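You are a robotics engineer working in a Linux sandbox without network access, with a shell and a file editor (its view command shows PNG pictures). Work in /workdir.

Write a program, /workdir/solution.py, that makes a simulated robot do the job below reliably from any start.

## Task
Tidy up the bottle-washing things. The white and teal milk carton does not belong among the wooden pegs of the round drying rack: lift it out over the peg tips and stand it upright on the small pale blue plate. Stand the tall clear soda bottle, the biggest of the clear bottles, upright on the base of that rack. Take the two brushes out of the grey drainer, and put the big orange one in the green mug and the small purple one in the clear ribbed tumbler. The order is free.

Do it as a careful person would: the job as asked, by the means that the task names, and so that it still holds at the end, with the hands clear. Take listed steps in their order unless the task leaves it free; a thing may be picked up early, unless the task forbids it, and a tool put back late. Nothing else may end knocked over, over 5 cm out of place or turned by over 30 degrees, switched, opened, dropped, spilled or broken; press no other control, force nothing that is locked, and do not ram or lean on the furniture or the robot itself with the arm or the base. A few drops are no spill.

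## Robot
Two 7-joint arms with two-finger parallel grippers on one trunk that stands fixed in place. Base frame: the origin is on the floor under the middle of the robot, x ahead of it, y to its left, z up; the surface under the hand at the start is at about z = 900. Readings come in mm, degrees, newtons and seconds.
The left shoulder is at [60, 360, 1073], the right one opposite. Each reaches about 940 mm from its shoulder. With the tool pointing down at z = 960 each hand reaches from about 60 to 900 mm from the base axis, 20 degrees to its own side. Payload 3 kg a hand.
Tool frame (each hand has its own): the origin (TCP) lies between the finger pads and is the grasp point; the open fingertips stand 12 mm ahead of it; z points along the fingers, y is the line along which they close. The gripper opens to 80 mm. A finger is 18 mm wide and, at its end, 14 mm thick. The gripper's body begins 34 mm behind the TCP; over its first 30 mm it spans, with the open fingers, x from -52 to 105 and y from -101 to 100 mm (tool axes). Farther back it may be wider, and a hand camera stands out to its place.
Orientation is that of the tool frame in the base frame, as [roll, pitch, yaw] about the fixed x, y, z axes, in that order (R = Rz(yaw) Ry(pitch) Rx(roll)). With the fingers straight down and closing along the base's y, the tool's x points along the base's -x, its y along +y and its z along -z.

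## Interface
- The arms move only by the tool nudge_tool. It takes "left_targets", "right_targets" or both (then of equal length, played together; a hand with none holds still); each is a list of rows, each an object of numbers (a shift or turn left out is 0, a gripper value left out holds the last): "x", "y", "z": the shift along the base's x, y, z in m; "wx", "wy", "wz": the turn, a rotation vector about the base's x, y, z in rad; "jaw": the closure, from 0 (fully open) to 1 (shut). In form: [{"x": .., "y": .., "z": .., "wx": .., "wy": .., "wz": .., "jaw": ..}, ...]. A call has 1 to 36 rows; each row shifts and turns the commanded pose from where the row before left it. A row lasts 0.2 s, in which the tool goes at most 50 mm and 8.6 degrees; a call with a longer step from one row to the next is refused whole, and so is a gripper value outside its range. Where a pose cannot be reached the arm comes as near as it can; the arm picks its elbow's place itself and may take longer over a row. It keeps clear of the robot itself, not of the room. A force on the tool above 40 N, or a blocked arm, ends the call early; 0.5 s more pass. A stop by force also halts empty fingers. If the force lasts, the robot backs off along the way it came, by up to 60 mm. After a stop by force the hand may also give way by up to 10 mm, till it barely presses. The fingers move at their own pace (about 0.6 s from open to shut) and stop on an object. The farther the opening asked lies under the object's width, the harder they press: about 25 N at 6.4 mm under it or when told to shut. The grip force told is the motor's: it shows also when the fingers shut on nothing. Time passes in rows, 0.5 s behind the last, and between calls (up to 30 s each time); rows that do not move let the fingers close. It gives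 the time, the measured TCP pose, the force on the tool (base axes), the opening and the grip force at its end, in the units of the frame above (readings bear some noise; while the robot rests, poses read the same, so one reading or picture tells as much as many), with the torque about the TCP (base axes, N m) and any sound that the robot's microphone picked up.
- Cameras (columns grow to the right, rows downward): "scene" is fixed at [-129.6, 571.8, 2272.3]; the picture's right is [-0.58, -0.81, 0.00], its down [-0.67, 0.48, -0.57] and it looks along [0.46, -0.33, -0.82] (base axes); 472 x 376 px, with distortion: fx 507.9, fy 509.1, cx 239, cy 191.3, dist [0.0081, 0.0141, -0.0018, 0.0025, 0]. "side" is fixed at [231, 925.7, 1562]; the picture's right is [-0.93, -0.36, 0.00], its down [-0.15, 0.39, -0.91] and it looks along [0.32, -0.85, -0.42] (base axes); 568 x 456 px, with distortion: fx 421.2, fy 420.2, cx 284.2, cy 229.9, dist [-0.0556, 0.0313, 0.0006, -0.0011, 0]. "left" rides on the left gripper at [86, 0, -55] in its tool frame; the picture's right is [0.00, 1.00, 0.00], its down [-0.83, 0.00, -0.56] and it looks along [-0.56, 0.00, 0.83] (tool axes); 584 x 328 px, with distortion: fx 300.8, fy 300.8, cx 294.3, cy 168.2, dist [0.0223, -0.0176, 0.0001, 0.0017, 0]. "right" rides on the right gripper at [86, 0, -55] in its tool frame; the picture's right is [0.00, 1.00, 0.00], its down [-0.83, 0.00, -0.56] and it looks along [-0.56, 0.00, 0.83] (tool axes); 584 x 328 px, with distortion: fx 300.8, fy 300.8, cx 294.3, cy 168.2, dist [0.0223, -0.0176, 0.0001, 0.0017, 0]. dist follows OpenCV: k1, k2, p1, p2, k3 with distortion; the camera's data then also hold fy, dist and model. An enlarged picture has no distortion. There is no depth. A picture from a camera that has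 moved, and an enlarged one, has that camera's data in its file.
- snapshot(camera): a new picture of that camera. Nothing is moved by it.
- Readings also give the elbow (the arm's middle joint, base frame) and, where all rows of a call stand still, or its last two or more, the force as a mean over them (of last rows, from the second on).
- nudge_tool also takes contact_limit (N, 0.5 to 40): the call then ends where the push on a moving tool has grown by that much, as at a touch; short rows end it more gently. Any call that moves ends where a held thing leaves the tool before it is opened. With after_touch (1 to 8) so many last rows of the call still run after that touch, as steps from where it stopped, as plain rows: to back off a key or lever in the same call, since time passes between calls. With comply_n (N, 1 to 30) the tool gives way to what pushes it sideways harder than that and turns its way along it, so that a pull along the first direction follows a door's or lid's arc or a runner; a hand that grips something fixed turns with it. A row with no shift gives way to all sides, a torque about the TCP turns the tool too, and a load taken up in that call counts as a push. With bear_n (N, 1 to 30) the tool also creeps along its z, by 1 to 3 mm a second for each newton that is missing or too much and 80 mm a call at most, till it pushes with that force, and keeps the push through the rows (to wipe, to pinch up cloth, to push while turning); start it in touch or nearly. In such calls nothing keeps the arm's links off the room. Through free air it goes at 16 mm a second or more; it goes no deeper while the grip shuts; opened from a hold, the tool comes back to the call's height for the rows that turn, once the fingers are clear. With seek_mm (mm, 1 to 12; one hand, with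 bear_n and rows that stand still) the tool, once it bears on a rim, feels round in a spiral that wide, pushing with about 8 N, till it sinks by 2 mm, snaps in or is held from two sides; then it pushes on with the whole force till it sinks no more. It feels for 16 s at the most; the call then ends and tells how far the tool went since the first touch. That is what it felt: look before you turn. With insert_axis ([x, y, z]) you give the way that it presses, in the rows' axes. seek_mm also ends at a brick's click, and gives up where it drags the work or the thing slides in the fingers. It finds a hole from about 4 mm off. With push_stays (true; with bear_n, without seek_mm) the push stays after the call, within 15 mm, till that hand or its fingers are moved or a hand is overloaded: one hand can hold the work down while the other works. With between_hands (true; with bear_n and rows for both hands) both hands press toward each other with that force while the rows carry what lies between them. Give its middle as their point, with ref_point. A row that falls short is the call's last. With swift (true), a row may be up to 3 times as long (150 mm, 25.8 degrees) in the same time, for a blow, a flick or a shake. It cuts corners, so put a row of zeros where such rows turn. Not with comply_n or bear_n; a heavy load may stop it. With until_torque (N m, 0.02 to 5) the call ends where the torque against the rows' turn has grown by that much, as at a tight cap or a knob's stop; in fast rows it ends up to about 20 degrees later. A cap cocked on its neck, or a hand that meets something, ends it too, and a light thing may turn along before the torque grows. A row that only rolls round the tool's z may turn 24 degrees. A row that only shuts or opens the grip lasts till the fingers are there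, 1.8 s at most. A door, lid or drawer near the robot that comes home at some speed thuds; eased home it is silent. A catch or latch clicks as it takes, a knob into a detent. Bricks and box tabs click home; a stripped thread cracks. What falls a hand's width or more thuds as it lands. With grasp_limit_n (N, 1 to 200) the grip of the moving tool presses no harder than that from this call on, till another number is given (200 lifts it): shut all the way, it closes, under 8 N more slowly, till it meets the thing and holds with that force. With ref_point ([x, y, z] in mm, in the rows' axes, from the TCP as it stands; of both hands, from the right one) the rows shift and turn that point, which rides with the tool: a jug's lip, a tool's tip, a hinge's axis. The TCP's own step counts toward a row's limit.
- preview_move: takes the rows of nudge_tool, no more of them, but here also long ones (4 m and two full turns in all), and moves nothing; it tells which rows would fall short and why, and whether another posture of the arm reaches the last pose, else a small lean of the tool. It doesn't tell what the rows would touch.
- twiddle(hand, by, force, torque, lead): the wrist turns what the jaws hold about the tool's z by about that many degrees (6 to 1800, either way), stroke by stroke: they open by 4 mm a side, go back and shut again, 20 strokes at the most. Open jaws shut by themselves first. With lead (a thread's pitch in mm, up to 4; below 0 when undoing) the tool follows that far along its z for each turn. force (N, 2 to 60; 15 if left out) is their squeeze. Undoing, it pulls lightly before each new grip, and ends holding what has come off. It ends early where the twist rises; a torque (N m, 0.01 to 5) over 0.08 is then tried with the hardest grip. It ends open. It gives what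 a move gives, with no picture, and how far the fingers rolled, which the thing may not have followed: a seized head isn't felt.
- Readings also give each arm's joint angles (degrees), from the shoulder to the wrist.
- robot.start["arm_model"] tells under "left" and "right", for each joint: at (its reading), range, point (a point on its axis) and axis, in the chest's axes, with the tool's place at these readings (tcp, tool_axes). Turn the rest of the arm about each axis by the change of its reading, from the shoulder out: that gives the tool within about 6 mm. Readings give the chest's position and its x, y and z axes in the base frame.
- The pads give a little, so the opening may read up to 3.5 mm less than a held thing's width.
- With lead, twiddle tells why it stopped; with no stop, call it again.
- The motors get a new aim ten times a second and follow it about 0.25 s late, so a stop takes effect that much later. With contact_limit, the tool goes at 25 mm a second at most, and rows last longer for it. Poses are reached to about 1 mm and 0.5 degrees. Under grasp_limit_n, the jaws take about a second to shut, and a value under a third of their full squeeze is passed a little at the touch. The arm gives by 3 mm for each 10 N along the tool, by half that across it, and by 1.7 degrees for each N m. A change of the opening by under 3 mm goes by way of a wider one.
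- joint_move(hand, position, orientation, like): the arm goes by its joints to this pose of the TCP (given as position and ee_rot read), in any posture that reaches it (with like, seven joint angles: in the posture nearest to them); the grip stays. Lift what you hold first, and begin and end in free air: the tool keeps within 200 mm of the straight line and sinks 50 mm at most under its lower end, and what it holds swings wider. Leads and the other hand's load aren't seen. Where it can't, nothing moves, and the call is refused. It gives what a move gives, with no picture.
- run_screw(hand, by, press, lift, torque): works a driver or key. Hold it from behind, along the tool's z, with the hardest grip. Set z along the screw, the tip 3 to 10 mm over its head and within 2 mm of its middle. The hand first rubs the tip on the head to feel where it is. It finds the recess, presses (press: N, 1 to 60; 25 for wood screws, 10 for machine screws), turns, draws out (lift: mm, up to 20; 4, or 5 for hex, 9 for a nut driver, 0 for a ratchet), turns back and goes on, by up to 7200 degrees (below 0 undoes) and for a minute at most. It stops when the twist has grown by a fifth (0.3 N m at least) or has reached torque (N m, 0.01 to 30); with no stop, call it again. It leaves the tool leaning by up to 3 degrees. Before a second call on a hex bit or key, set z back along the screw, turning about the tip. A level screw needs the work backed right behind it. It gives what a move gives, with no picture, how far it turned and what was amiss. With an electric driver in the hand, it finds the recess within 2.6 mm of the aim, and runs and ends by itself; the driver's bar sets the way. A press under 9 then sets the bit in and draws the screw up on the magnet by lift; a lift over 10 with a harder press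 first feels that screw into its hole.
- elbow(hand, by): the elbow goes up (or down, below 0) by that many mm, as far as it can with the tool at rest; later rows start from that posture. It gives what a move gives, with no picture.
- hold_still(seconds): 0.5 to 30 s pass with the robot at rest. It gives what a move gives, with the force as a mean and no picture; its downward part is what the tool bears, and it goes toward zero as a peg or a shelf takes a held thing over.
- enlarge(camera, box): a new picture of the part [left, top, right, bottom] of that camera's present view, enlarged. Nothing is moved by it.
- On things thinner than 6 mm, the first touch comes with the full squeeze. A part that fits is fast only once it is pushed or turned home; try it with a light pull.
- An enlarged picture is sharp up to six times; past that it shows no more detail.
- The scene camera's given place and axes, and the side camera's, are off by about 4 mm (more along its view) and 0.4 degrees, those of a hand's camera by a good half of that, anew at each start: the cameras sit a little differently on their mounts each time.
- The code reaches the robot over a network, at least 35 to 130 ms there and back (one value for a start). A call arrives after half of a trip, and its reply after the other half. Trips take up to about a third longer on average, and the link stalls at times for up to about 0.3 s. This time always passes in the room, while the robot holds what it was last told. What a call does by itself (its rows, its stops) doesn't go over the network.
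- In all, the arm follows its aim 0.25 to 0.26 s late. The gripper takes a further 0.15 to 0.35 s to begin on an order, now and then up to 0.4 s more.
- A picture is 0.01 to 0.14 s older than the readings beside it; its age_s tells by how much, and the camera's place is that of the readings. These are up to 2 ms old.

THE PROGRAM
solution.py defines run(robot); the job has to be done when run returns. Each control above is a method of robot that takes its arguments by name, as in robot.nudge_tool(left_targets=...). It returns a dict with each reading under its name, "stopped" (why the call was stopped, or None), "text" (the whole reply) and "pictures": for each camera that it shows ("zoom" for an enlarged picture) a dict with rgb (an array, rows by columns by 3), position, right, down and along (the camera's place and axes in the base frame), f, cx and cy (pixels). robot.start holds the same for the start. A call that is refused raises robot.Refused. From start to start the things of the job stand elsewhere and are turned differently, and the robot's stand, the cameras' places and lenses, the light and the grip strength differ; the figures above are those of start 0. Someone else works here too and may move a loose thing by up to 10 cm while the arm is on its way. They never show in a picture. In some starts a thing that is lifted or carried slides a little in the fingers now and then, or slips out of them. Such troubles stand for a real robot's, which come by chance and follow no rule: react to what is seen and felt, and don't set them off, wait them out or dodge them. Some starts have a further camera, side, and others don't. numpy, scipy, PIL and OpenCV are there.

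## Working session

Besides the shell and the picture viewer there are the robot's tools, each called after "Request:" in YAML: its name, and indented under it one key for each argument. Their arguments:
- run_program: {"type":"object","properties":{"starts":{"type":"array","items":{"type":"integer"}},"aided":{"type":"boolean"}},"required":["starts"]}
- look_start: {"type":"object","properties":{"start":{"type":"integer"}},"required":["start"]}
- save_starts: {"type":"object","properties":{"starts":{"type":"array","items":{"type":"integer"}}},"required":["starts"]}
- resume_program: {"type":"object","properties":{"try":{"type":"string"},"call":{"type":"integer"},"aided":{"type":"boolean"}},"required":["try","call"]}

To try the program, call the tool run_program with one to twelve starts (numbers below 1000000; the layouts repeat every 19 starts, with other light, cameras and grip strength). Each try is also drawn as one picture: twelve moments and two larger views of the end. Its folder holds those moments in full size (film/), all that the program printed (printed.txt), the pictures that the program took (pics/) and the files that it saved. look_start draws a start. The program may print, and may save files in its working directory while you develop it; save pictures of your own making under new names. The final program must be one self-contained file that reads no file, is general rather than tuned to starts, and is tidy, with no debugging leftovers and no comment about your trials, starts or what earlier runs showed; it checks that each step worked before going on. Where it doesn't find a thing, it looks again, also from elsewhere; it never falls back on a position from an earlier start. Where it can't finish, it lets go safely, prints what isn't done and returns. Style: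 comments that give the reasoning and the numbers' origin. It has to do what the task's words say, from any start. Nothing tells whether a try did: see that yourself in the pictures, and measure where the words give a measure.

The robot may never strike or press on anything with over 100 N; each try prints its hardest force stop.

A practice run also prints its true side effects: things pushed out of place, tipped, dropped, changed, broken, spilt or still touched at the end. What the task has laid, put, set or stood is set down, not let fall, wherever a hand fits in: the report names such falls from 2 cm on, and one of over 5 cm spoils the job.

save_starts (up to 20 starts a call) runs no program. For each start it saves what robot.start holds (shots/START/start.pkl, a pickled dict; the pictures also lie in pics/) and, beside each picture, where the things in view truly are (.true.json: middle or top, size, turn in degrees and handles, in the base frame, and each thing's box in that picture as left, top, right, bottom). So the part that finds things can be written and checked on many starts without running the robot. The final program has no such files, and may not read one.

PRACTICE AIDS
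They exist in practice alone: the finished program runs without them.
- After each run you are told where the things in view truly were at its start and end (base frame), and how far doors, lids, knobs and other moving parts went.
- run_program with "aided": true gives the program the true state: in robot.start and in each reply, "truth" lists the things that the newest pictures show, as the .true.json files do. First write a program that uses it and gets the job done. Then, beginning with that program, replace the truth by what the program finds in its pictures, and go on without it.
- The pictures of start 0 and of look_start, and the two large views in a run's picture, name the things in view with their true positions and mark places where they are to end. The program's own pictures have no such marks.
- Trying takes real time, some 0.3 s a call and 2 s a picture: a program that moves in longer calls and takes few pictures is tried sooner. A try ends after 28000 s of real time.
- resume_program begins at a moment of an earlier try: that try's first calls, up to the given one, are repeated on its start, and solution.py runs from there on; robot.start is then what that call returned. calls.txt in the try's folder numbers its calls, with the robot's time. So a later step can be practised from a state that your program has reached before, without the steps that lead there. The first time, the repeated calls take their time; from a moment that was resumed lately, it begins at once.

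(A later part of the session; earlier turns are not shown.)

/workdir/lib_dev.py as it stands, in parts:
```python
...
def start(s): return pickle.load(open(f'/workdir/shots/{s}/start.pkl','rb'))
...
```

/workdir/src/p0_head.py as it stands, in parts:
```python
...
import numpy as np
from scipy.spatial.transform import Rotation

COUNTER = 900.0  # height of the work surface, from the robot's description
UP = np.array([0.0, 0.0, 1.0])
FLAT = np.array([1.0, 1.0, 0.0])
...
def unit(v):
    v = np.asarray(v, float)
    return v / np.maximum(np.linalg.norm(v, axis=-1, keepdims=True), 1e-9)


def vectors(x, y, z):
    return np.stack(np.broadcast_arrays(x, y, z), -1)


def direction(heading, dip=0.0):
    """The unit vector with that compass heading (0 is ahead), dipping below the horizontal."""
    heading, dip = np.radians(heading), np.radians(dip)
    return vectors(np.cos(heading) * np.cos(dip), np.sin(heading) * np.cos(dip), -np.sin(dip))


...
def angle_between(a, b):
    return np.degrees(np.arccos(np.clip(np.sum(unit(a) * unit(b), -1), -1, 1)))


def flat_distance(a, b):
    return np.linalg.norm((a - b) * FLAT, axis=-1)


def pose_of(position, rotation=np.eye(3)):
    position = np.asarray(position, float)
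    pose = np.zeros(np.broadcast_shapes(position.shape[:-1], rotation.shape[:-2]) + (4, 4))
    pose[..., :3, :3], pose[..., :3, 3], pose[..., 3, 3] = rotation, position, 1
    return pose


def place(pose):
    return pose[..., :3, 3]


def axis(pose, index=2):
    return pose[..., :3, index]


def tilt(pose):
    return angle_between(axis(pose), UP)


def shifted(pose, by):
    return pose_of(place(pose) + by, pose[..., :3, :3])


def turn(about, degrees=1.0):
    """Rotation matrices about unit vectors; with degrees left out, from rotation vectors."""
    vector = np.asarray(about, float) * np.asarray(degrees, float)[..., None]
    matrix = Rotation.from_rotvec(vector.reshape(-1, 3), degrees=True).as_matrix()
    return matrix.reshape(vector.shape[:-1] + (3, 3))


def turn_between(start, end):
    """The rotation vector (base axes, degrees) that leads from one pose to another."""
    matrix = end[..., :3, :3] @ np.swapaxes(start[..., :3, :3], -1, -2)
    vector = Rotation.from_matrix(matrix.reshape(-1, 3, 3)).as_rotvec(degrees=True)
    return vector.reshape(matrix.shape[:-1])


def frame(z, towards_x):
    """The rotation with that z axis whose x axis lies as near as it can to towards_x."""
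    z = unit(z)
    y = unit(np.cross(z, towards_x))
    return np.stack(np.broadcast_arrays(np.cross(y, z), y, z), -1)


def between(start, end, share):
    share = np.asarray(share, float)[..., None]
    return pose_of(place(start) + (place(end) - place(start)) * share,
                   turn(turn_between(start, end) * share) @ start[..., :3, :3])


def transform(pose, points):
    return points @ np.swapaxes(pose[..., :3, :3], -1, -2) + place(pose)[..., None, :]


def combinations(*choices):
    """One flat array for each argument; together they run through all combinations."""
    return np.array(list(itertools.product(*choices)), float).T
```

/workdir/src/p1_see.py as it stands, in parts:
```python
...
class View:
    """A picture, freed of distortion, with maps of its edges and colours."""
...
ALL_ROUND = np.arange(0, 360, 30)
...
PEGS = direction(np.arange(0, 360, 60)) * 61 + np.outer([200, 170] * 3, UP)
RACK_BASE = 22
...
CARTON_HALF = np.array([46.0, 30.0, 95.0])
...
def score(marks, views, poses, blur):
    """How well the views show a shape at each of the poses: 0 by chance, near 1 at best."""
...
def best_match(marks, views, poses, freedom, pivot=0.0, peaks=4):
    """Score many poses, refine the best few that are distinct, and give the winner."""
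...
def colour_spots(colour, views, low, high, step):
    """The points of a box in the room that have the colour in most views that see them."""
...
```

View /workdir/v/m.png

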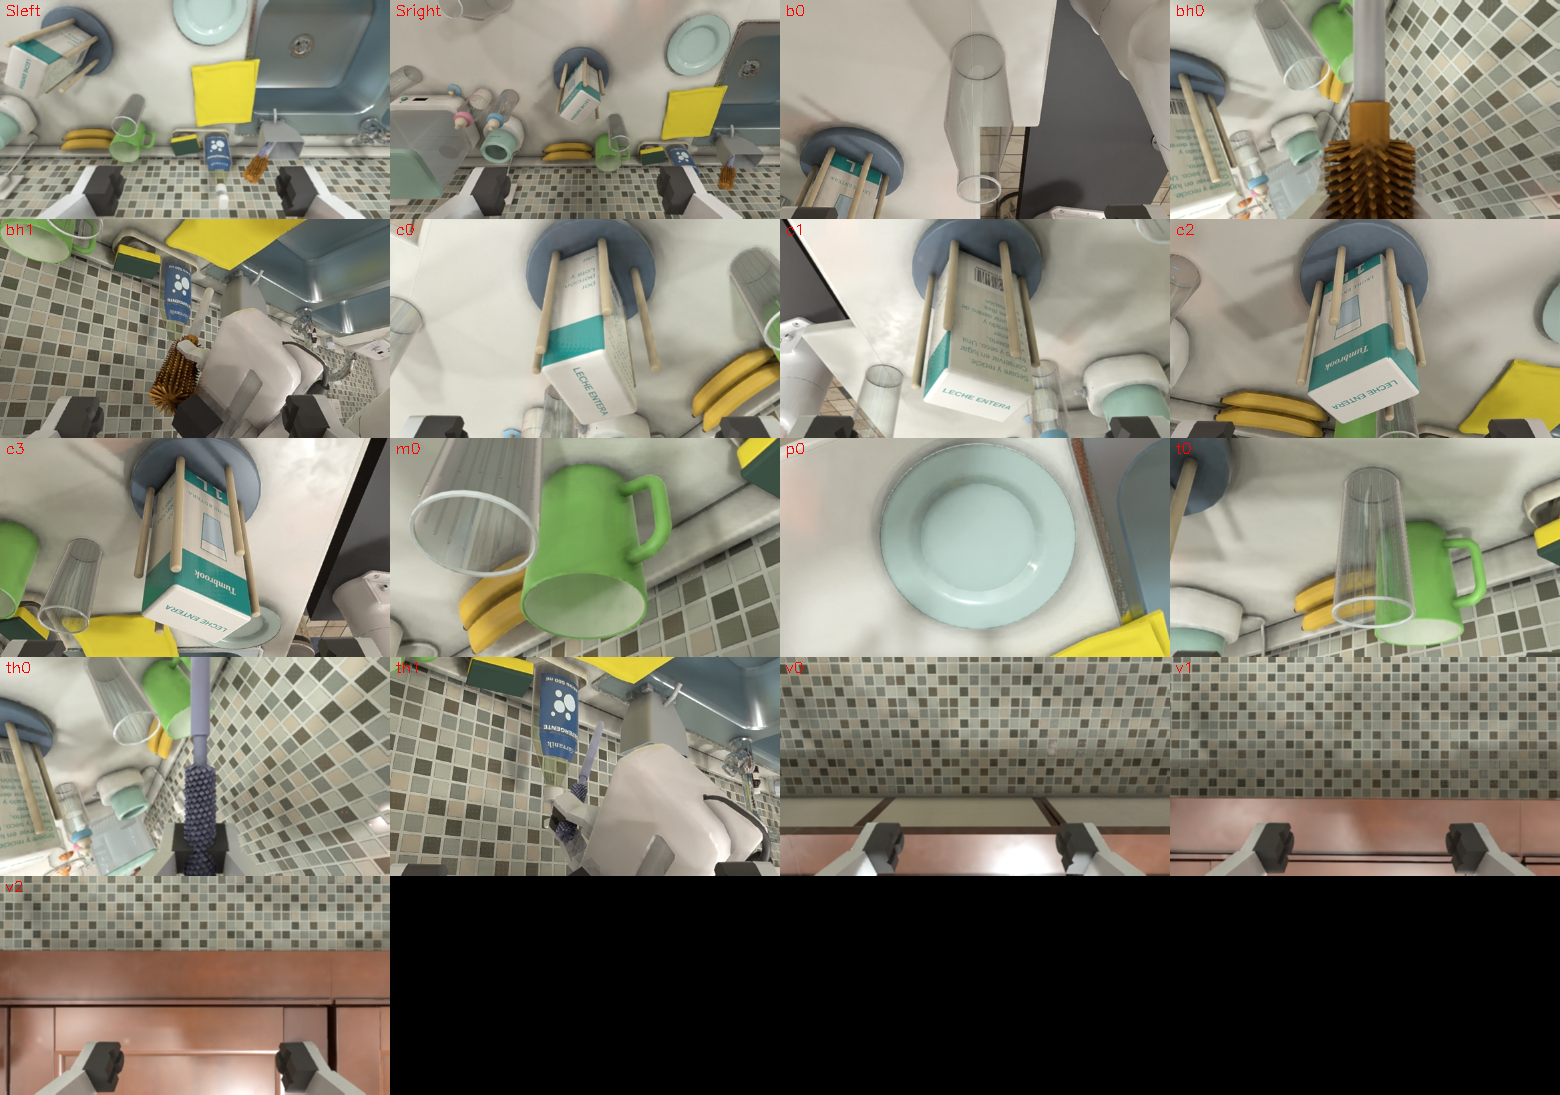

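```bash
cd /workdir && cat > src/p2_things.py <<'E'


# ------------------------------------------------------------------------------------ things

class Solid:
    """A cylinder or box that rises from a pose along its z axis. Weight 1 marks a sure obstacle."""

    def __init__(self, pose, height, radius=0.0, half=(0.0, 0.0), weight=1.0):
        self.pose, self.height, self.radius, self.half = pose, height, radius, half
        self.weight = weight

    @classmethod
    def block(cls, low, high, weight=1.0):
        size = np.subtract(high, low)
        return cls(pose_of(low + size * FLAT / 2), size[2], half=size[:2] / 2, weight=weight)

    def distance(self, points):
        def outside(a, b):
            return np.hypot(np.maximum(a, 0), np.maximum(b, 0)) + np.minimum(np.maximum(a, b), 0)

        local = (points - place(self.pose)) @ self.pose[:3, :3]
        x, y, z = np.moveaxis(np.abs(local - UP * self.height / 2), -1, 0)
        return outside(outside(x - self.half[0], y - self.half[1]) - self.radius,
                       z - self.height / 2)


def spins(step, end=360):
    return pose_of(np.zeros(3), turn(UP, np.arange(0, end, step)))


def grip(height, slant, aside=0.0):
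    """Tool poses in a thing's frame. At slant 0 the tool points at the foot; with more, it comes
    more from the side, with its camera on the side of the foot."""
    return pose_of(vectors(aside, 0, height), turn([0, 1, 0], 180 - np.asarray(slant, float)))


def freedoms(x=0, y=0, z=0, about_x=0, about_y=0, about_z=0):
    rows = np.diag([x, y, z, about_x, about_y, about_z])
    return rows[rows.any(1)]


def grid(low, high, step):
    x, y = np.meshgrid(np.arange(low[0], high[0], step), np.arange(low[1], high[1], step))
    return vectors(x.ravel(), y.ravel(), COUNTER)


class Thing:
    """A round thing that stands on the counter. Its pose is None until it has been seen."""

    def __init__(self, room, name, marks, height, radius, least_score, floor=0.0):
        self.room, self.name, self.marks = room, name, marks
        self.height, self.radius, self.floor = height, radius, floor
        self.least_score = least_score
        self.pose = None

    def landmarks(self):
        """The points that a picture of the thing should show."""
        return transform(self.pose, np.outer([0.15, 0.5, 1], UP * self.height))

    def solids(self):
        return [Solid(self.pose, self.height, self.radius)]

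    def search(self, views, low, high):
        """The best match to the views within a box of the room: its pose and score."""
        spots = self.room.vacant(grid(low, high, 6), self)
        return best_match(self.marks, views, pose_of(spots), freedoms(4, 4))


class Rack(Thing):
    def solids(self):
        feet = transform(self.pose, PEGS * FLAT)
        return ([Solid(self.pose, RACK_BASE, self.radius)]
                + [Solid(pose_of(foot), peg[2], 6) for foot, peg in zip(feet, PEGS)])

    def search(self, views, low, high):
        base, _ = best_match(rack_base_marks, views, pose_of(grid(low, high, 8)), freedoms(5, 5))
        return best_match(self.marks, views, base @ spins(4, 120), freedoms(3, 3, about_z=3))


class Load(Thing):
    """A thing to be moved onto or into its goal."""

    symmetry = 15  # the thing is the same to the fingers after a turn by this about its axis
    opening = 80.0  # of the fingers on their way to it and from it

    def __init__(self, goal, *arguments):
        super().__init__(goal.room, *arguments)
        self.goal = goal

    def end_poses(self):
        """The poses in which it may be let go, and the cost of each."""
        return shifted(spins(10), place(self.goal.pose) + UP * self.goal.floor), np.zeros(36)

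    def is_done(self):
        # Neither the plate's well nor the ring of pegs leaves more play than 22 mm.
        return tilt(self.pose) < 10 and flat_distance(place(self.pose), place(self.goal.pose)) < 22

    def lift(self):
        """How far it must go straight up to be free."""
        rack, foot = self.room.rack, place(self.pose)
        if rack.pose is not None and flat_distance(foot, place(rack.pose)) < rack.radius:
            return COUNTER + rack.height + OVER_RIM - foot[2]
        return 15.0 if tilt(self.pose) < 20 else 60.0

    def lying(self, spots, height, roll=0.0):
        """Poses on its side, pointing every way, with the middle of its axis above the spots."""
        ways = frame(direction(np.arange(0, 360, 8)), UP) @ turn(UP, roll)
        feet = spots[:, None] + UP * height - ways[..., 2] * self.height / 2
        return pose_of(feet, ways).reshape(-1, 4, 4)


class Carton(Load):
    symmetry = 180
    width, opening = 60.0, 74.0  # opened wider, a finger would meet the peg beside the carton
    # The carton weighs 1 kg and swings in a grip that is far from its middle. The more the hand
    # slants, the higher and the nearer to the edge it must grip for its palm to clear the top.
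    grips = grip([170, 170, 170, 172, 172, 172, 172, 176, 176], [0, 0, 0, 15, 15, -15, -15, 30, -30],
                 [0, -9, 9, 0, -9, 0, 9, -10, 10])
    grip_costs = np.array([0, 0.05, 0.05, 0, 0.05, 0, 0.05, 0.2, 0.2])

    def solids(self):
        return [Solid(self.pose, self.height, half=CARTON_HALF[:2])]

    def search(self, views, low, high):
        spots = grid(low, high, 9)
        teal = colour_spots("teal", views, [*low[:2], COUNTER], [*high[:2], COUNTER + 220], 12)
        # Only places that have the band's colour above them are worth trying in every turn.
        spots = spots[np.argsort(-KDTree(teal * FLAT).query_ball_point(
            spots * FLAT, 55, return_length=True), kind="stable")[:600]]
        poses = shifted(spins(10), self.room.supported(spots)[:, None]).reshape(-1, 4, 4)
        return best_match(self.marks, views, poses, freedoms(5, 5, about_z=5))


class Bottle(Load):
    width = 39.0
    # Standing in the rack, only the neck (from 203 mm up) is above the pegs.
    slants = np.arange(-60, 61, 15)
    grips, grip_costs = grip(211, slants), (slants / 60) ** 2

    def solids(self):
        return [Solid(self.pose, 180, self.radius), Solid(self.pose, self.height, 20)]

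    def search(self, views, low, high):
        spots = self.room.supported(self.room.vacant(grid(low, high, 6), self))
        standing = best_match(self.marks, views, pose_of(spots), freedoms(4, 4))
        if standing[1] > 1.3 * self.least_score:
            return standing
        lying = best_match(self.marks, views, self.lying(grid(low, high, 9), self.radius),
                           freedoms(5, 5, about_z=4), self.height / 2, peaks=8)
        return max(standing, lying, key=lambda match: match[1])


class Brush(Load):
    """It stands head up, with its handle down in the drainer, so it is taken by the head."""

    def landmarks(self):
        return transform(self.pose, np.outer([self.head - 20, self.head, self.height], UP))

    def solids(self):
        head = shifted(self.pose, axis(self.pose) * self.height * 2 / 3)
        return [Solid(self.pose, self.height, 5), Solid(head, self.height / 3, self.radius)]

    def search(self, views, low, high):
        spots = colour_spots(self.colour, views, [*low[:2], SINK], [*high[:2], COUNTER + 260], 7)
        if not len(spots):
            return None, 0.0
        spots = np.random.default_rng(0).permutation(spots)[:200]
        matches = []
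        # Of a brush that stands in something, only the head can be counted on to show.
        for marks, rises in ((self.head_marks, (40, 55, 70, 85)), (self.marks, (0, 20))):
            ways = frame(direction(*combinations(np.arange(0, 360, 10), -np.array(rises))), UP)
            poses = pose_of(spots[:, None] - ways[..., 2] * self.head, ways).reshape(-1, 4, 4)
            pose, quality = best_match(marks, views, poses, freedoms(5, 5, 5, 6, 6, 6), self.head)
            if marks is self.marks or tilt(pose) < 60:
                matches.append((pose, quality))
        return max(matches, key=lambda match: match[1])

    def end_poses(self):
        """It is set down leaning nearly as it will rest, so that it only sinks against the rim."""
        toward = direction(ALL_ROUND)
        feet = place(self.goal.pose) + UP * (self.goal.floor + 2) - toward * self.foot_aside
        leaning = pose_of(feet, frame(direction(ALL_ROUND, self.lean - 90), UP))
        poses = (leaning[:, None] @ spins(15)).reshape(-1, 4, 4)
        # The head should not hang in the way to the other cup.
        heads, costs = place(poses) + axis(poses) * self.height, np.zeros(len(poses))
        for cup in (self.room.mug, self.room.tumbler):
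            if cup is not self.goal and cup.pose is not None:
                costs += 3 * np.exp(-flat_distance(heads, place(cup.pose)) / 60)
        return poses, costs

    def is_done(self):
        foot, along = place(self.pose), axis(self.pose)
        if tilt(self.pose) > 45 or foot[2] > COUNTER + 40:
            return False
        at_rim = foot + along * (COUNTER + self.goal.height - foot[2]) / along[2]
        return flat_distance(at_rim, place(self.goal.pose)) < self.goal.radius + 3

    def lift(self):
        return max(COUNTER + DRAINER_RIM + OVER_RIM - place(self.pose)[2], 30.0)


class BigBrush(Brush):
    colour, head, head_marks = "orange", 205.0, staticmethod(big_head_marks)
    width = 19.0  # the bristles give way down to their core
    lean, foot_aside = 24.0, 22.0  # leaves 9 mm to the mug's wall below and 15 mm to its rim
    # With less slant, the end of the head would meet the palm.
    grips, grip_costs = grip(202, [55, 70, 85, -55, -70, -85]), np.zeros(6)


class SmallBrush(Brush):
    colour, head, head_marks = "purple", 153.0, staticmethod(small_head_marks)
    width, opening = 8.0, 50.0
    lean, foot_aside = 12.0, 12.0  # leaves 9 mm to the tumbler's wall, below and at the rim
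    grips, grip_costs = grip(157, [25, 40, 55, 70, 85, -25, -40, -55, -70, -85]), np.zeros(10)


class Room:
    """What is known of the counter and the things on it."""

    def __init__(self):
        self.wall = None
        # Height, radius, the least score that counts as seen, and the height of the inner floor.
        self.rack = Rack(self, "drying rack", rack_marks, 200, 88, 0.25, RACK_BASE)
        self.plate = Thing(self, "plate", plate_marks, 19, 88, 0.3, 9)
        self.mug = Thing(self, "mug", mug_marks, 118, 46, 0.3, 9)
        self.tumbler = Thing(self, "tumbler", tumbler_marks, 135, 34, 0.3, 7)
        self.carton = Carton(self.plate, "milk carton", carton_marks, 190, 55, 0.3)
        self.bottle = Bottle(self.rack, "soda bottle", bottle_marks, 225, 37.5, 0.3)
        self.big_brush = BigBrush(self.mug, "orange brush", big_brush_marks, 245, 20, 0.35)
        self.small_brush = SmallBrush(self.tumbler, "purple brush", small_brush_marks, 170, 6.5, 0.35)
        self.things = [self.rack, self.plate, self.mug, self.carton, self.bottle, self.tumbler,
                       self.big_brush, self.small_brush]

    def vacant(self, spots, thing):
        """The spots that are not inside one of the things that are surer to be found than this."""
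        for other in self.things[:self.things.index(thing)]:
            for solid in other.solids() if other.pose is not None else []:
                spots = spots[solid.distance(spots + 60 * UP) > thing.radius / 2]
        return spots

    def supported(self, spots):
        """The spots of the counter, raised where they lie on the rack's base or on the plate."""
        for support in (self.rack, self.plate):
            if support.pose is not None:
                on_it = flat_distance(spots, place(support.pose)) < 60
                spots = spots + np.outer(on_it * support.floor, UP)
        return spots

    def solids(self, without=()):
        known = [thing for thing in self.things if thing.pose is not None]
        solids = [solid for thing in known if thing not in without for solid in thing.solids()]
        far, wall = 2000.0, self.wall
        solids.append(Solid.block([-far, -far, 0], [far, far, COUNTER]))
        if wall is not None:
            # The cabinets stand out 312 mm from the wall, from 589 mm above the counter. Along
            # the wall stand other things: low ones like the drainer, and tall ones like the soap.
            solids += [Solid.block([wall, -far, 0], [far, far, far]),
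                       Solid.block([wall - 312, -far, COUNTER + 589], [far, far, far]),
                       Solid.block([wall - 170, -far, 0], [far, far, COUNTER + DRAINER_RIM], 0.05),
                       Solid.block([wall - 110, -far, 0], [far, far, COUNTER + 280], 0.03)]
        if wall is not None and self.rack.pose is not None:
            # Right of the rack, the baby bottles and the steriliser reach farther out.
            solids.append(Solid.block([wall - 355, -far, 0],
                                      [far, place(self.rack.pose)[1] - 210, COUNTER + 270], 0.1))
        return solids
E
cat > src/p3_move.py <<'E'


# ------------------------------------------------------------------------------------ moving

class Trouble(Exception):
    """A step has not gone as planned."""


HIT = 5.0  # the cost of touching an obstacle; mere preferences cost up to about 1
# The hand camera in the tool frame, from the robot's description: x right, y down, z along.
CAMERA = pose_of([86, 0, -55], frame([-0.562, 0, 0.827], [0, 1, 0]))
# Balls (x, y, z, radius in the tool frame) that cover the palm, the camera and the last links.
HAND_BALLS = np.array([(0, y, -61, 28) for y in (-75, -38, 0, 38, 75)]
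                      + [(0, -70, -85, 30), (0, 70, -85, 30), (-36, 0, -62, 24), (92, 0, -66, 26),
                         (50, 0, -90, 22), (0, 0, -125, 48), (0, 0, -175, 52), (0, 0, -218, 52)])


def crowding(centres, radii, margins, solids):
    """The cost of balls that come nearer to the solids than their margins, or into them."""
    cost = 0
    for solid in solids:
        lack = np.clip(1 - (solid.distance(centres) - radii) / margins, 0, 3)
        cost = cost + solid.weight * (lack.max(-1) ** 2 + (lack > 1).sum(-1) ** 0.5 * HIT)
    return cost


def backed(poses, distance):
    return shifted(poses, -axis(poses) * distance)


def separation(a, b):
    """How far two tool poses are apart; a degree counts as 2 mm."""
    return (np.linalg.norm(place(a) - place(b), axis=-1)
            + 2 * np.linalg.norm(turn_between(a, b), axis=-1))


class Hand:
    def __init__(self, robot, name, room):
        self.robot, self.name, self.room = robot, name, room
        self.reading = robot.start
        self.side = 1 if name == "left" else -1
        self.shoulder = np.add(robot.start["chest position"],
                               robot.start["arm_model"][name]["point"][0])
        # High in front of its shoulder, a hand is clear of the room and of the other arm.
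        self.home = pose_of(self.shoulder + [290, 70 * self.side, 300], frame(-UP, [-1, 0, 0]))
        self.other = None
        self.load, self.hold = None, np.eye(4)  # the thing held, and its pose in the tool frame
        self.shunned = []  # tool poses that have led to trouble

    @property
    def pose(self):
        rotation = Rotation.from_euler("xyz", self.read("ee_rot"), degrees=True)
        return pose_of(self.read("position"), rotation.as_matrix())

    def read(self, what):
        return self.reading[f"{self.name}_{what}"]

    def arm(self, poses):
        """Wrist and elbow, with the elbow up, and the cost of the posture. Sizes are those of
        the arm model: the wrist is 207 mm behind the TCP and 88 mm off the tool's axis, the
        upper arm is 327 mm long and the forearm 393."""
        behind = place(poses) - 207 * axis(poses)
        leftward = unit(np.cross(UP, behind - self.shoulder))
        easy_x = unit(np.cross(leftward, axis(poses)))
        wrist = behind + 88 * easy_x
        reach = np.linalg.norm(wrist - self.shoulder, axis=-1)
        out = unit(wrist - self.shoulder)
        along = np.clip((reach ** 2 + 327 ** 2 - 393 ** 2) / (2 * reach), -327, 327)[..., None]
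        elbow = self.shoulder + along * out + np.sqrt(327 ** 2 - along ** 2) * np.cross(out, leftward)
        forearm = unit(wrist - elbow)
        # About the angles of the last two joints, which end at -33 and 179, and at -209 and 119.
        bend = np.degrees(np.arctan2(-np.sum(forearm * easy_x, -1), np.sum(forearm * axis(poses), -1)))
        roll = self.side * np.degrees(np.arctan2(np.sum(easy_x * axis(poses, 1), -1),
                                                 np.sum(easy_x * axis(poses, 0), -1)))
        sideways = 90 - angle_between(axis(poses), leftward)
        beyond = ((reach < 260) | (reach > 700) | (bend < 0) | (bend > 165)
                  | (roll > 105) | (roll < -165))
        cost = (HIT * beyond + 0.3 * ((reach - 470) / 220) ** 4 + 0.3 * ((bend - 80) / 75) ** 4
                + 0.15 * (roll / 90) ** 2 + 0.3 * (sideways / 45) ** 2)
        return wrist, elbow, cost

    def solids(self):
        """This arm, as an obstacle to the other one and to its view."""
        pose = self.pose
        wrist, elbow, _ = self.arm(pose)
        forearm = pose_of(elbow, frame(wrist - elbow, UP))
        solids = [Solid(backed(pose, 105), 71, half=(35, 101)), Solid(backed(pose, 265), 165, 55),
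                  Solid(backed(pose @ CAMERA, 35), 35, 25), Solid(backed(forearm, 60), 513, 65)]
        if self.load:
            solids.append(Solid(pose @ self.hold, self.load.height, self.load.radius))
        return solids

    def cost(self, poses, solids, opening=80.0, finger_margin=25.0):
        """How awkward and how cramped the arm is with its tool at each of the poses."""
        wrist, elbow, cost = self.arm(poses)
        fingers = [(0, side * (opening / 2 + out), z, radius) for side in (1, -1)
                   for out, z, radius in ((6, 3, 9), (8, -11, 10), (12, -25, 13))]
        balls = np.vstack([fingers, HAND_BALLS])
        forearm = np.stack([wrist + (elbow - wrist) * share for share in (0, 0.25, 0.5, 1)], -2)
        centres = np.concatenate([transform(poses, balls[:, :3]), forearm], -2)
        radii = np.r_[balls[:, 3], 60, 60, 60, 70]
        margins = np.where(np.arange(len(radii)) < len(fingers), finger_margin, 25.0)
        return cost + crowding(centres, radii, margins, solids + self.other.solids())

    def shunning(self, poses):
        """A cost that makes a second attempt differ from a failed one."""
        return sum(np.exp(-(separation(poses, pose) / 80) ** 2) for pose in self.shunned)

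    def sweep(self, start, end, shares):
        """Tool poses on the way. A load turns about its foot, so that the foot does not dip."""
        return between(start @ self.hold, end @ self.hold, shares) @ np.linalg.inv(self.hold)

    def path(self, stops, stride):
        poses = [self.pose]
        for stop in stops:
            degrees = np.linalg.norm(turn_between(poses[-1], stop))
            way = (np.linalg.norm(place(stop @ self.hold) - place(poses[-1] @ self.hold))
                   + np.radians(degrees) * np.linalg.norm(place(self.hold)))
            count = int(max(way / stride, degrees / 8)) + 1  # a row may turn by 8.6 degrees
            poses.extend(self.sweep(poses[-1], stop, np.arange(1, count + 1) / count))
        return np.array(poses)

    def rows(self, poses):
        steps = np.hstack([np.diff(place(poses), axis=0) / 1000,
                           np.radians(turn_between(poses[:-1], poses[1:]))])
        return {f"{self.name}_targets": [dict(zip(("x", "y", "z", "wx", "wy", "wz"), step))
                                         for step in steps.tolist()]}

    def reaches(self, *stops):
        poses = self.path(stops, 45)
        rows = self.rows(poses[np.unique(np.linspace(0, len(poses) - 1, 37).astype(int))])
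        return f"{self.name} hand would fall short" not in self.robot.preview_move(**rows)

    def move(self, *stops, stride=30.0, touch=None):
        """Go straight from stop to stop. With touch (N), end at a contact and tell of it."""
        # The last stop comes twice, to let the arm settle before its pose is read.
        poses = self.path(stops + stops[-1:], 5.0 if touch else stride)
        options = {"contact_limit": touch} if touch else {}
        for first in range(0, len(poses) - 1, 36):
            self.reading = self.robot.nudge_tool(**self.rows(poses[first:first + 37]), **options)
            self.check_load()
            if self.reading["stopped"] and "left the tool" in self.reading["stopped"]:
                return self.move(stops[-1], stride=stride, touch=touch)  # late news of a loss
            if self.reading["stopped"] and not touch:
                raise Trouble(f"the {self.name} arm was stopped: {self.reading['stopped']}")
            if self.reading["stopped"]:
                return True
        return False

    def travel(self, end):
        """Go to a pose by the best of many ways that first draw up or back, and then cross."""
        solids = self.room.solids(without=[self.load])
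        back, up = combinations([0, 60, 130, 220], [0, 50, 120, 220])
        outs, ins = (shifted(pose, vectors(-back, 0, up)) for pose in (self.pose, end))

        def leg_cost(start, stop):
            poses = self.sweep(start[..., None, :, :], stop[..., None, :, :], np.linspace(0.04, 1, 20))
            cost = self.cost(poses, solids)
            if self.load:
                radius = self.load.radius
                spine = np.outer(np.linspace(radius, self.load.height - radius, 7), UP)
                cost = cost + crowding(transform(poses @ self.hold, spine), radius, 15.0, solids)
            # 50 mm of a cramped way count as much as a cramped pose, and so do 500 mm of any way.
            return separation(start, stop) * (cost.mean(-1) / 50 + 1 / 500), cost.max(-1)

        legs = leg_cost(self.pose, outs[:, None]), leg_cost(outs[:, None], ins), leg_cost(ins, end)
        costs = sum(cost for cost, _ in legs)
        for i, j in zip(*np.unravel_index(np.argsort(costs, axis=None)[:4], costs.shape)):
            if legs[1][1][i, j] < 1.5 * HIT and self.reaches(outs[i], ins[j], end):
                return self.move(outs[i], ins[j], end, stride=30.0 if self.load else 45.0)
        raise Trouble(f"the {self.name} hand has no free way")

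    def go_home(self):
        if separation(self.pose, self.home) > 20:
            self.travel(self.home)
        # The elbow drifts aside as the arm works; at home there is room to put it up again.
        if abs(self.read("joint angles")[2]) > 25:
            self.reading = self.robot.joint_move(
                hand=self.name, position=place(self.home).tolist(), orientation=[180, 0, 180],
                like=[-10, -40, 0, 120, 0, 100, 10])

    def open(self, opening=80.0):
        self.reading = self.robot.nudge_tool(**{f"{self.name}_targets": [{"jaw": 1 - opening / 80}]})

    def check_load(self):
        """Follow the load; fingers that have shut to under a third of its width have lost it."""
        if self.load and self.read("gripper_width") < self.load.width / 3:
            name = self.load.name
            self.load, self.hold = None, np.eye(4)
            raise Trouble(f"the {name} is not between the fingers")
        if self.load:
            self.load.pose = self.pose @ self.hold

    def photograph(self, centre=None, radius=0.0):
        """A view from the hand's camera, enlarged to a ball of the room where that gains much."""
        lens = self.robot.start["pictures"][self.name]
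        size = np.array(lens["rgb"].shape[1::-1])
        if centre is not None:
            ray = transform(np.linalg.inv(self.pose @ CAMERA), centre[None])[0]
            half = lens["f"] * radius / max(ray[2], 1) * size / size[1]
            if half[1] < 0.45 * size[1]:
                middle = np.clip(lens["f"] * ray[:2] / ray[2] + [lens["cx"], lens["cy"]],
                                 half, size - half)
                box = np.r_[middle - half, middle + half].astype(int).tolist()
                self.reading = self.robot.enlarge(camera=self.name, box=box)
                return View(self.reading["pictures"]["zoom"])
        self.reading = self.robot.snapshot(camera=self.name)
        return View(self.reading["pictures"][self.name])

    def aim(self, thing, others):
        """Go where the camera has a free view of the thing, from another side than the others."""
        landmarks = thing.landmarks()
        centre = landmarks.mean(0)
        heading, dip, distance = combinations(np.arange(-120, 121, 12), [25, 35, 45, 55, 65],
                                              [330, 430, 550, 700, 850])
        sights = direction(heading, dip)
        eyes = centre - sights * distance[:, None]
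        poses = looking(eyes, sights)
        costs = (self.cost(poses, self.room.solids()) + self.shunning(poses)
                 + HIT * (place(poses)[:, 2] < COUNTER + 330)  # above all that may stand about
                 + (distance / 900) ** 2 + 0.2 * ((dip - 42) / 20) ** 2
                 + separation(poses, self.home) / 2000)
        for view in others:
            costs += np.cos(np.radians(np.minimum(1.5 * angle_between(sights, centre - view.eye), 90)))
        lines = landmarks + (eyes[:, None, None] - landmarks) * np.linspace(0.05, 1, 20)[:, None, None]
        hidden = np.zeros((len(eyes), len(landmarks)), bool)
        for solid in self.room.solids(without=[thing]) + self.other.solids():
            if solid.weight == 1 and solid.radius + solid.half[0] > 10:
                hidden |= (solid.distance(lines) < 8).any(1)
        best = poses[(costs + 2 * hidden.mean(1)).argmin()]
        self.travel(best)
        return best


def looking(eyes, sights):
    """The tool poses that put the camera, hanging under the hand, on these lines of sight."""
    return pose_of(eyes, frame(sights, np.cross(UP, sights))) @ np.linalg.inv(CAMERA)
E
python - <<'E'
import re
p='/workdir/src/p0_head.py'; s=open(p).read()
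s=s.replace("from scipy.spatial.transform import Rotation","from scipy.spatial import KDTree\nfrom scipy.spatial.transform import Rotation")
s=s.replace("UP = np.array([0.0, 0.0, 1.0])","""SINK = COUNTER - 170  # the lowest place to which a thing can fall within reach
DRAINER_RIM = 130.0  # above the counter
OVER_RIM = 22.0  # room left under a load where it passes over a rim or the peg tips
UP = np.array([0.0, 0.0, 1.0])""")
open(p,'w').write(s)
E
cat > dev_survey.py <<'E'

import pickle
def run(robot):
    room=Room(); L,R=Hand(robot,'left',room),Hand(robot,'right',room); L.other,R.other=R,L
    pics=[]
    for h,eye,head,dip in((L,(230,230,1440),0,72),(R,(230,-360,1440),0,72),(L,(340,400,1380),-5,42),(L,(340,170,1340),0,40),(R,(340,-200,1380),15,42)):
        h.travel(looking(np.array(eye,float),direction(head,dip)))
        h.photograph(); pics.append(h.reading['pictures'][h.name]); print(list(h.reading.keys()), h.read('joint angles'))
    pickle.dump(pics,open('survey.pkl','wb'))
    h.photograph(np.array([800,0,950.]),150); print(list(h.reading.keys()))
    L.go_home();R.go_home();print(L.read('joint angles'),R.read('joint angles'),L.read('elbow'),L.arm(L.pose))
E
cat src/p0_head.py src/p1_see.py src/p2_things.py src/p3_move.py dev_survey.py > solution.py
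```

```text
(no output)
```

Request:
run_program:
  starts: [16]
  aided: true

```text
start 16: the program crashed; ended at 3 s after 3 calls; force stops 0; side effects: none; picture: runs/010_start16/film.png
truly, at the start (base frame, mm): milk carton middle [600.0, -100.0, 1017.0], turned -37.0 degrees; dessert plate middle [518.0, 272.0, 909.0], turned 11.0 degrees; soda bottle middle [386.0, -433.0, 1012.0], turned 149.0 degrees; bottle drying rack middle [600.0, -100.0, 1000.0], turned -90.0 degrees; bottle brush middle [884.0, 425.0, 1020.0], turned -90.0 degrees; green plastic mug middle [892.0, 12.0, 959.0], turned 90.0 degrees; teat brush middle [864.0, 440.0, 990.0], turned -90.0 degrees; ribbed tumbler middle [940.0, 77.0, 968.0], turned -90.0 degrees
truly, at the end (base frame, mm): milk carton middle [600.0, -100.0, 1017.0], turned -37.0 degrees; dessert plate middle [518.0, 272.0, 909.0], turned 11.0 degrees; soda bottle middle [386.0, -433.0, 1012.0], turned 149.0 degrees; bottle drying rack middle [600.0, -100.0, 1000.0], turned -90.0 degrees; bottle brush middle [884.0, 425.0, 1020.0], turned -90.0 degrees; green plastic mug middle [892.0, 12.0, 959.0], turned 90.0 degrees; teat brush middle [864.0, 440.0, 990.0], turned -90.0 degrees; ribbed tumbler middle [940.0, 77.0, 968.0], turned -90.0 degrees
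Traceback (most recent call last):
  File "solution.py", line 954, in run
    h.photograph(); pics.append(h.reading['pictures'][h.name]); print(list(h.reading.keys()), h.read('joint angles'))
                                                                                              ~~~~~~^^^^^^^^^^^^^^^^
  File "solution.py", line 765, in read
    return self.reading[f"{self.name}_{what}"]
           ~~~~~~~~~~~~^^^^^^^^^^^^^^^^^^^^^^^
KeyError: 'left_joint angles'
```

```bash
cd /workdir && python - <<'E'
p='/workdir/src/p3_move.py'; s=open(p).read()
s=s.replace('''                self.reading = self.robot.enlarge(camera=self.name, box=box)
                return View(self.reading["pictures"]["zoom"])
        self.reading = self.robot.snapshot(camera=self.name)
        return View(self.reading["pictures"][self.name])''','''                return View(self.robot.enlarge(camera=self.name, box=box)["pictures"]["zoom"])
        return View(self.robot.snapshot(camera=self.name)["pictures"][self.name])''')
open(p,'w').write(s)
E
cat > dev_survey.py <<'E'

import pickle
def run(robot):
    room=Room(); L,R=Hand(robot,'left',room),Hand(robot,'right',room); L.other,R.other=R,L
    pics=[]
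    for h,eye,head,dip in((L,(230,230,1440),0,72),(R,(230,-360,1440),0,72),(L,(340,400,1380),-5,42),(L,(340,170,1340),0,40),(R,(340,-200,1380),15,42)):
        h.travel(looking(np.array(eye,float),direction(head,dip)))
        r=robot.snapshot(camera=h.name); pics.append(r['pictures'][h.name]); print(h.read('joint angles'),pics[-1]['position'],pics[-1].get('age_s'))
    print(list(r.keys()))
    pickle.dump(pics,open('survey.pkl','wb'))
    L.go_home();R.go_home();print(L.read('joint angles'),R.read('joint angles'),L.read('elbow'),L.arm(L.pose))
    print(' '*3000)
E
cat src/p0_head.py src/p1_see.py src/p2_things.py src/p3_move.py dev_survey.py > solution.py
```

```text
(no output)
```

Request:
run_program:
  starts: [16,0,2,3,7,10,11,13]
  aided: true

```text
start 16: the program ran to its end; ended at 19 s after 19 calls; force stops 0; side effects: none; picture: runs/011_start16/film.png
truly, at the start (base frame, mm): milk carton middle [600.0, -100.0, 1017.0], turned -37.0 degrees; dessert plate middle [518.0, 272.0, 909.0], turned 11.0 degrees; soda bottle middle [386.0, -433.0, 1012.0], turned 149.0 degrees; bottle drying rack middle [600.0, -100.0, 1000.0], turned -90.0 degrees; bottle brush middle [884.0, 425.0, 1020.0], turned -90.0 degrees; green plastic mug middle [892.0, 12.0, 959.0], turned 90.0 degrees; teat brush middle [864.0, 440.0, 990.0], turned -90.0 degrees; ribbed tumbler middle [940.0, 77.0, 968.0], turned -90.0 degrees
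truly, at the end (base frame, mm): milk carton middle [600.0, -100.0, 1017.0], turned -37.0 degrees; dessert plate middle [518.0, 272.0, 909.0], turned 11.0 degrees; soda bottle middle [386.0, -433.0, 1012.0], turned 149.0 degrees; bottle drying rack middle [600.0, -100.0, 1000.0], turned -90.0 degrees; bottle brush middle [884.0, 425.0, 1020.0], turned -90.0 degrees; green plastic mug middle [892.0, 12.0, 959.0], turned 90.0 degrees; teat brush middle [864.0, 440.0, 990.0], turned -90.0 degrees; ribbed tumbler middle [940.0, 77.0, 968.0], turned -90.0 degrees

start 0: the program ran to its end; ended at 17 s after 19 calls; force stops 0; side effects: none; picture: runs/011_start0/film.png
truly, at the start (base frame, mm): milk carton middle [500.0, -100.0, 1017.0], turned -37.0 degrees; dessert plate middle [361.0, 142.0, 909.0], turned 83.0 degrees; soda bottle middle [404.0, -438.0, 1012.0], turned 84.0 degrees; bottle drying rack middle [500.0, -100.0, 1000.0], turned -90.0 degrees; bottle brush middle [784.0, 425.0, 1020.0], turned -90.0 degrees; green plastic mug middle [792.0, 12.0, 959.0], turned 90.0 degrees; teat brush middle [764.0, 440.0, 990.0], turned -90.0 degrees; ribbed tumbler middle [840.0, 77.0, 968.0], turned -90.0 degrees; blue baby bottle teat middle [580.0, -345.0, 1061.0], turned -90.0 degrees; pink baby bottle teat middle [575.0, -435.0, 1061.0], turned -90.0 degrees
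truly, at the end (base frame, mm): milk carton middle [500.0, -100.0, 1017.0], turned -37.0 degrees; dessert plate middle [361.0, 142.0, 909.0], turned 83.0 degrees; soda bottle middle [404.0, -438.0, 1012.0], turned 84.0 degrees; bottle drying rack middle [500.0, -100.0, 1000.0], turned -90.0 degrees; bottle brush middle [784.0, 425.0, 1020.0], turned -90.0 degrees; green plastic mug middle [792.0, 12.0, 959.0], turned 90.0 degrees; teat brush middle [764.0, 440.0, 990.0], turned -90.0 degrees; ribbed tumbler middle [840.0, 77.0, 968.0], turned -90.0 degrees; pink baby bottle teat middle [575.0, -435.0, 1061.0], turned -90.0 degrees; blue baby bottle teat middle [580.0, -345.0, 1061.0], turned -90.0 degrees; steam steriliser lid middle [684.0, -620.0, 1152.0], turned to -0.0 degrees (shut 0.0, open 88.0)
truly, parts that move: dish soap bottle pump slides from 0 (shut) to 14 (open) mm: -0 at the start, -0 to -0 on the way, -0 at the end; steam steriliser lid turns from 0 (shut) to 88 (open) degrees: -0 at the start, -0 to -0 on the way, -0 at the end

start 2: the program ran to its end; ended at 18 s after 19 calls; force stops 0; side effects: none; picture: runs/011_start2/film.png
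truly, at the start (base frame, mm): milk carton middle [600.0, -150.0, 1017.0], turned -37.0 degrees; dessert plate middle [463.0, 118.0, 909.0], turned -157.0 degrees; soda bottle middle [501.0, -377.0, 1012.0], turned -73.0 degrees; bottle drying rack middle [600.0, -150.0, 1000.0], turned -90.0 degrees; bottle brush middle [884.0, 375.0, 1020.0], turned -90.0 degrees; green plastic mug middle [892.0, -38.0, 959.0], turned 90.0 degrees; teat brush middle [864.0, 390.0, 990.0], turned -90.0 degrees; ribbed tumbler middle [758.0, -82.0, 968.0], turned 77.0 degrees; dish soap bottle pump middle [917.0, 228.0, 1164.0], slid to -0.0 (shut 0.0, open 14.0)
truly, at the end (base frame, mm): milk carton middle [600.0, -150.0, 1017.0], turned -37.0 degrees; dessert plate middle [463.0, 118.0, 909.0], turned -157.0 degrees; soda bottle middle [501.0, -377.0, 1012.0], turned -73.0 degrees; bottle drying rack middle [600.0, -150.0, 1000.0], turned -90.0 degrees; bottle brush middle [884.0, 375.0, 1020.0], turned -90.0 degrees; green plastic mug middle [892.0, -38.0, 959.0], turned 90.0 degrees; teat brush middle [864.0, 390.0, 990.0], turned -90.0 degrees; ribbed tumbler middle [758.0, -82.0, 968.0], turned 77.0 degrees
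truly, parts that move: dish soap bottle pump slides from 0 (shut) to 14 (open) mm: -0 at the start, -0 to -0 on the way, -0 at the end

start 3: the program ran to its end; ended at 18 s after 19 calls; force stops 0; side effects: none; picture: runs/011_start3/film.png
truly, at the start (base frame, mm): milk carton middle [550.0, -150.0, 1017.0], turned -37.0 degrees; dessert plate middle [442.0, 139.0, 909.0], turned 63.0 degrees; soda bottle middle [350.0, -515.0, 1012.0], turned -63.0 degrees; bottle drying rack middle [550.0, -150.0, 1000.0], turned -90.0 degrees; bottle brush middle [834.0, 375.0, 1020.0], turned -90.0 degrees; green plastic mug middle [842.0, -37.0, 959.0], turned 90.0 degrees; teat brush middle [814.0, 390.0, 990.0], turned -90.0 degrees; ribbed tumbler middle [743.0, 38.0, 968.0], turned 91.0 degrees; blue baby bottle teat middle [630.0, -395.0, 1061.0], turned -90.0 degrees
truly, at the end (base frame, mm): milk carton middle [550.0, -150.0, 1017.0], turned -37.0 degrees; dessert plate middle [442.0, 139.0, 909.0], turned 63.0 degrees; soda bottle middle [350.0, -515.0, 1012.0], turned -63.0 degrees; bottle drying rack middle [550.0, -150.0, 1000.0], turned -90.0 degrees; bottle brush middle [834.0, 375.0, 1020.0], turned -90.0 degrees; green plastic mug middle [842.0, -37.0, 959.0], turned 90.0 degrees; teat brush middle [814.0, 390.0, 990.0], turned -90.0 degrees; ribbed tumbler middle [743.0, 38.0, 968.0], turned 91.0 degrees; pink baby bottle teat middle [625.0, -485.0, 1061.0], turned -90.0 degrees; blue baby bottle teat middle [630.0, -395.0, 1061.0], turned -90.0 degrees

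start 7: the program ran to its end; ended at 17 s after 19 calls; force stops 0; side effects: none; picture: runs/011_start7/film.png
truly, at the start (base frame, mm): milk carton middle [550.0, -150.0, 1017.0], turned -37.0 degrees; dessert plate middle [479.0, 140.0, 909.0], turned -98.0 degrees; soda bottle middle [341.0, -397.0, 1012.0], turned 21.0 degrees; bottle drying rack middle [550.0, -150.0, 1000.0], turned -90.0 degrees; bottle brush middle [834.0, 375.0, 1020.0], turned -90.0 degrees; green plastic mug middle [842.0, -38.0, 959.0], turned 90.0 degrees; teat brush middle [814.0, 390.0, 990.0], turned -90.0 degrees; ribbed tumbler middle [890.0, 27.0, 968.0], turned -90.0 degrees; blue baby bottle teat middle [630.0, -395.0, 1061.0], turned -90.0 degrees; pink baby bottle teat middle [625.0, -485.0, 1061.0], turned -90.0 degrees
truly, at the end (base frame, mm): milk carton middle [550.0, -150.0, 1017.0], turned -37.0 degrees; dessert plate middle [479.0, 140.0, 909.0], turned -98.0 degrees; soda bottle middle [341.0, -397.0, 1012.0], turned 21.0 degrees; bottle drying rack middle [550.0, -150.0, 1000.0], turned -90.0 degrees; bottle brush middle [834.0, 375.0, 1020.0], turned -90.0 degrees; green plastic mug middle [842.0, -38.0, 959.0], turned 90.0 degrees; teat brush middle [814.0, 390.0, 990.0], turned -90.0 degrees; ribbed tumbler middle [890.0, 27.0, 968.0], turned -90.0 degrees; pink baby bottle teat middle [625.0, -485.0, 1061.0], turned -90.0 degrees; blue baby bottle teat middle [630.0, -395.0, 1061.0], turned -90.0 degrees

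start 10: the program ran to its end; ended at 18 s after 19 calls; force stops 0; side effects: none; picture: runs/011_start10/film.png
truly, at the start (base frame, mm): milk carton middle [600.0, -100.0, 1017.0], turned -37.0 degrees; dessert plate middle [530.0, 123.0, 909.0], turned -161.0 degrees; soda bottle middle [330.0, -441.0, 1012.0], turned 31.0 degrees; bottle drying rack middle [600.0, -100.0, 1000.0], turned -90.0 degrees; bottle brush middle [884.0, 425.0, 1020.0], turned -90.0 degrees; green plastic mug middle [892.0, 13.0, 959.0], turned 90.0 degrees; teat brush middle [864.0, 440.0, 990.0], turned -90.0 degrees; ribbed tumbler middle [751.0, 26.0, 968.0], turned -164.0 degrees; blue baby bottle teat middle [680.0, -345.0, 1061.0], turned -90.0 degrees; dish soap bottle pump middle [917.0, 278.0, 1164.0], slid to -0.0 (shut 0.0, open 14.0); pink baby bottle teat middle [675.0, -435.0, 1061.0], turned -90.0 degrees
truly, at the end (base frame, mm): milk carton middle [600.0, -100.0, 1017.0], turned -37.0 degrees; dessert plate middle [530.0, 123.0, 909.0], turned -161.0 degrees; soda bottle middle [330.0, -441.0, 1012.0], turned 31.0 degrees; bottle drying rack middle [600.0, -100.0, 1000.0], turned -90.0 degrees; bottle brush middle [884.0, 425.0, 1020.0], turned -90.0 degrees; green plastic mug middle [892.0, 13.0, 959.0], turned 90.0 degrees; teat brush middle [864.0, 440.0, 990.0], turned -90.0 degrees; ribbed tumbler middle [751.0, 26.0, 968.0], turned -164.0 degrees
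truly, parts that move: dish soap bottle pump slides from 0 (shut) to 14 (open) mm: -0 at the start, -0 to -0 on the way, -0 at the end

start 11: the program ran to its end; ended at 18 s after 19 calls; force stops 0; side effects: none; picture: runs/011_start11/film.png
truly, at the start (base frame, mm): milk carton middle [500.0, -200.0, 1017.0], turned -37.0 degrees; dessert plate middle [402.0, 158.0, 909.0], turned -76.0 degrees; soda bottle middle [263.0, -452.0, 1012.0], turned -47.0 degrees; bottle drying rack middle [500.0, -200.0, 1000.0], turned -90.0 degrees; bottle brush middle [784.0, 325.0, 1020.0], turned -90.0 degrees; green plastic mug middle [792.0, -88.0, 959.0], turned 90.0 degrees; teat brush middle [764.0, 340.0, 990.0], turned -90.0 degrees; ribbed tumbler middle [840.0, -23.0, 968.0], turned -90.0 degrees; dish soap bottle pump middle [817.0, 178.0, 1164.0], slid to -0.0 (shut 0.0, open 14.0)
truly, at the end (base frame, mm): milk carton middle [500.0, -200.0, 1017.0], turned -37.0 degrees; dessert plate middle [402.0, 158.0, 909.0], turned -76.0 degrees; soda bottle middle [263.0, -452.0, 1012.0], turned -47.0 degrees; bottle drying rack middle [500.0, -200.0, 1000.0], turned -90.0 degrees; bottle brush middle [784.0, 325.0, 1020.0], turned -90.0 degrees; green plastic mug middle [792.0, -88.0, 959.0], turned 90.0 degrees; teat brush middle [764.0, 340.0, 990.0], turned -90.0 degrees; ribbed tumbler middle [840.0, -23.0, 968.0], turned -90.0 degrees; blue baby bottle teat middle [580.0, -445.0, 1061.0], turned -90.0 degrees; pink baby bottle teat middle [575.0, -535.0, 1061.0], turned -90.0 degrees
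truly, parts that move: dish soap bottle pump slides from 0 (shut) to 14 (open) mm: -0 at the start, -0 to -0 on the way, -0 at the end

start 13: the program ran to its end; ended at 19 s after 19 calls; force stops 0; side effects: none; picture: runs/011_start13/film.png
truly, at the start (base frame, mm): milk carton middle [600.0, -200.0, 1017.0], turned -37.0 degrees; dessert plate middle [463.0, 43.0, 909.0], turned 63.0 degrees; soda bottle middle [469.0, -373.0, 1012.0], turned -133.0 degrees; bottle drying rack middle [600.0, -200.0, 1000.0], turned -90.0 degrees; bottle brush middle [884.0, 325.0, 1020.0], turned -90.0 degrees; green plastic mug middle [892.0, -87.0, 959.0], turned 90.0 degrees; teat brush middle [864.0, 340.0, 990.0], turned -90.0 degrees; ribbed tumbler middle [827.0, 28.0, 968.0], turned -89.0 degrees
truly, at the end (base frame, mm): milk carton middle [600.0, -200.0, 1017.0], turned -37.0 degrees; dessert plate middle [463.0, 43.0, 909.0], turned 63.0 degrees; soda bottle middle [469.0, -373.0, 1012.0], turned -133.0 degrees; bottle drying rack middle [600.0, -200.0, 1000.0], turned -90.0 degrees; bottle brush middle [884.0, 325.0, 1020.0], turned -90.0 degrees; green plastic mug middle [892.0, -87.0, 959.0], turned 90.0 degrees; teat brush middle [864.0, 340.0, 990.0], turned -90.0 degrees; ribbed tumbler middle [827.0, 28.0, 968.0], turned -89.0 degrees
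```

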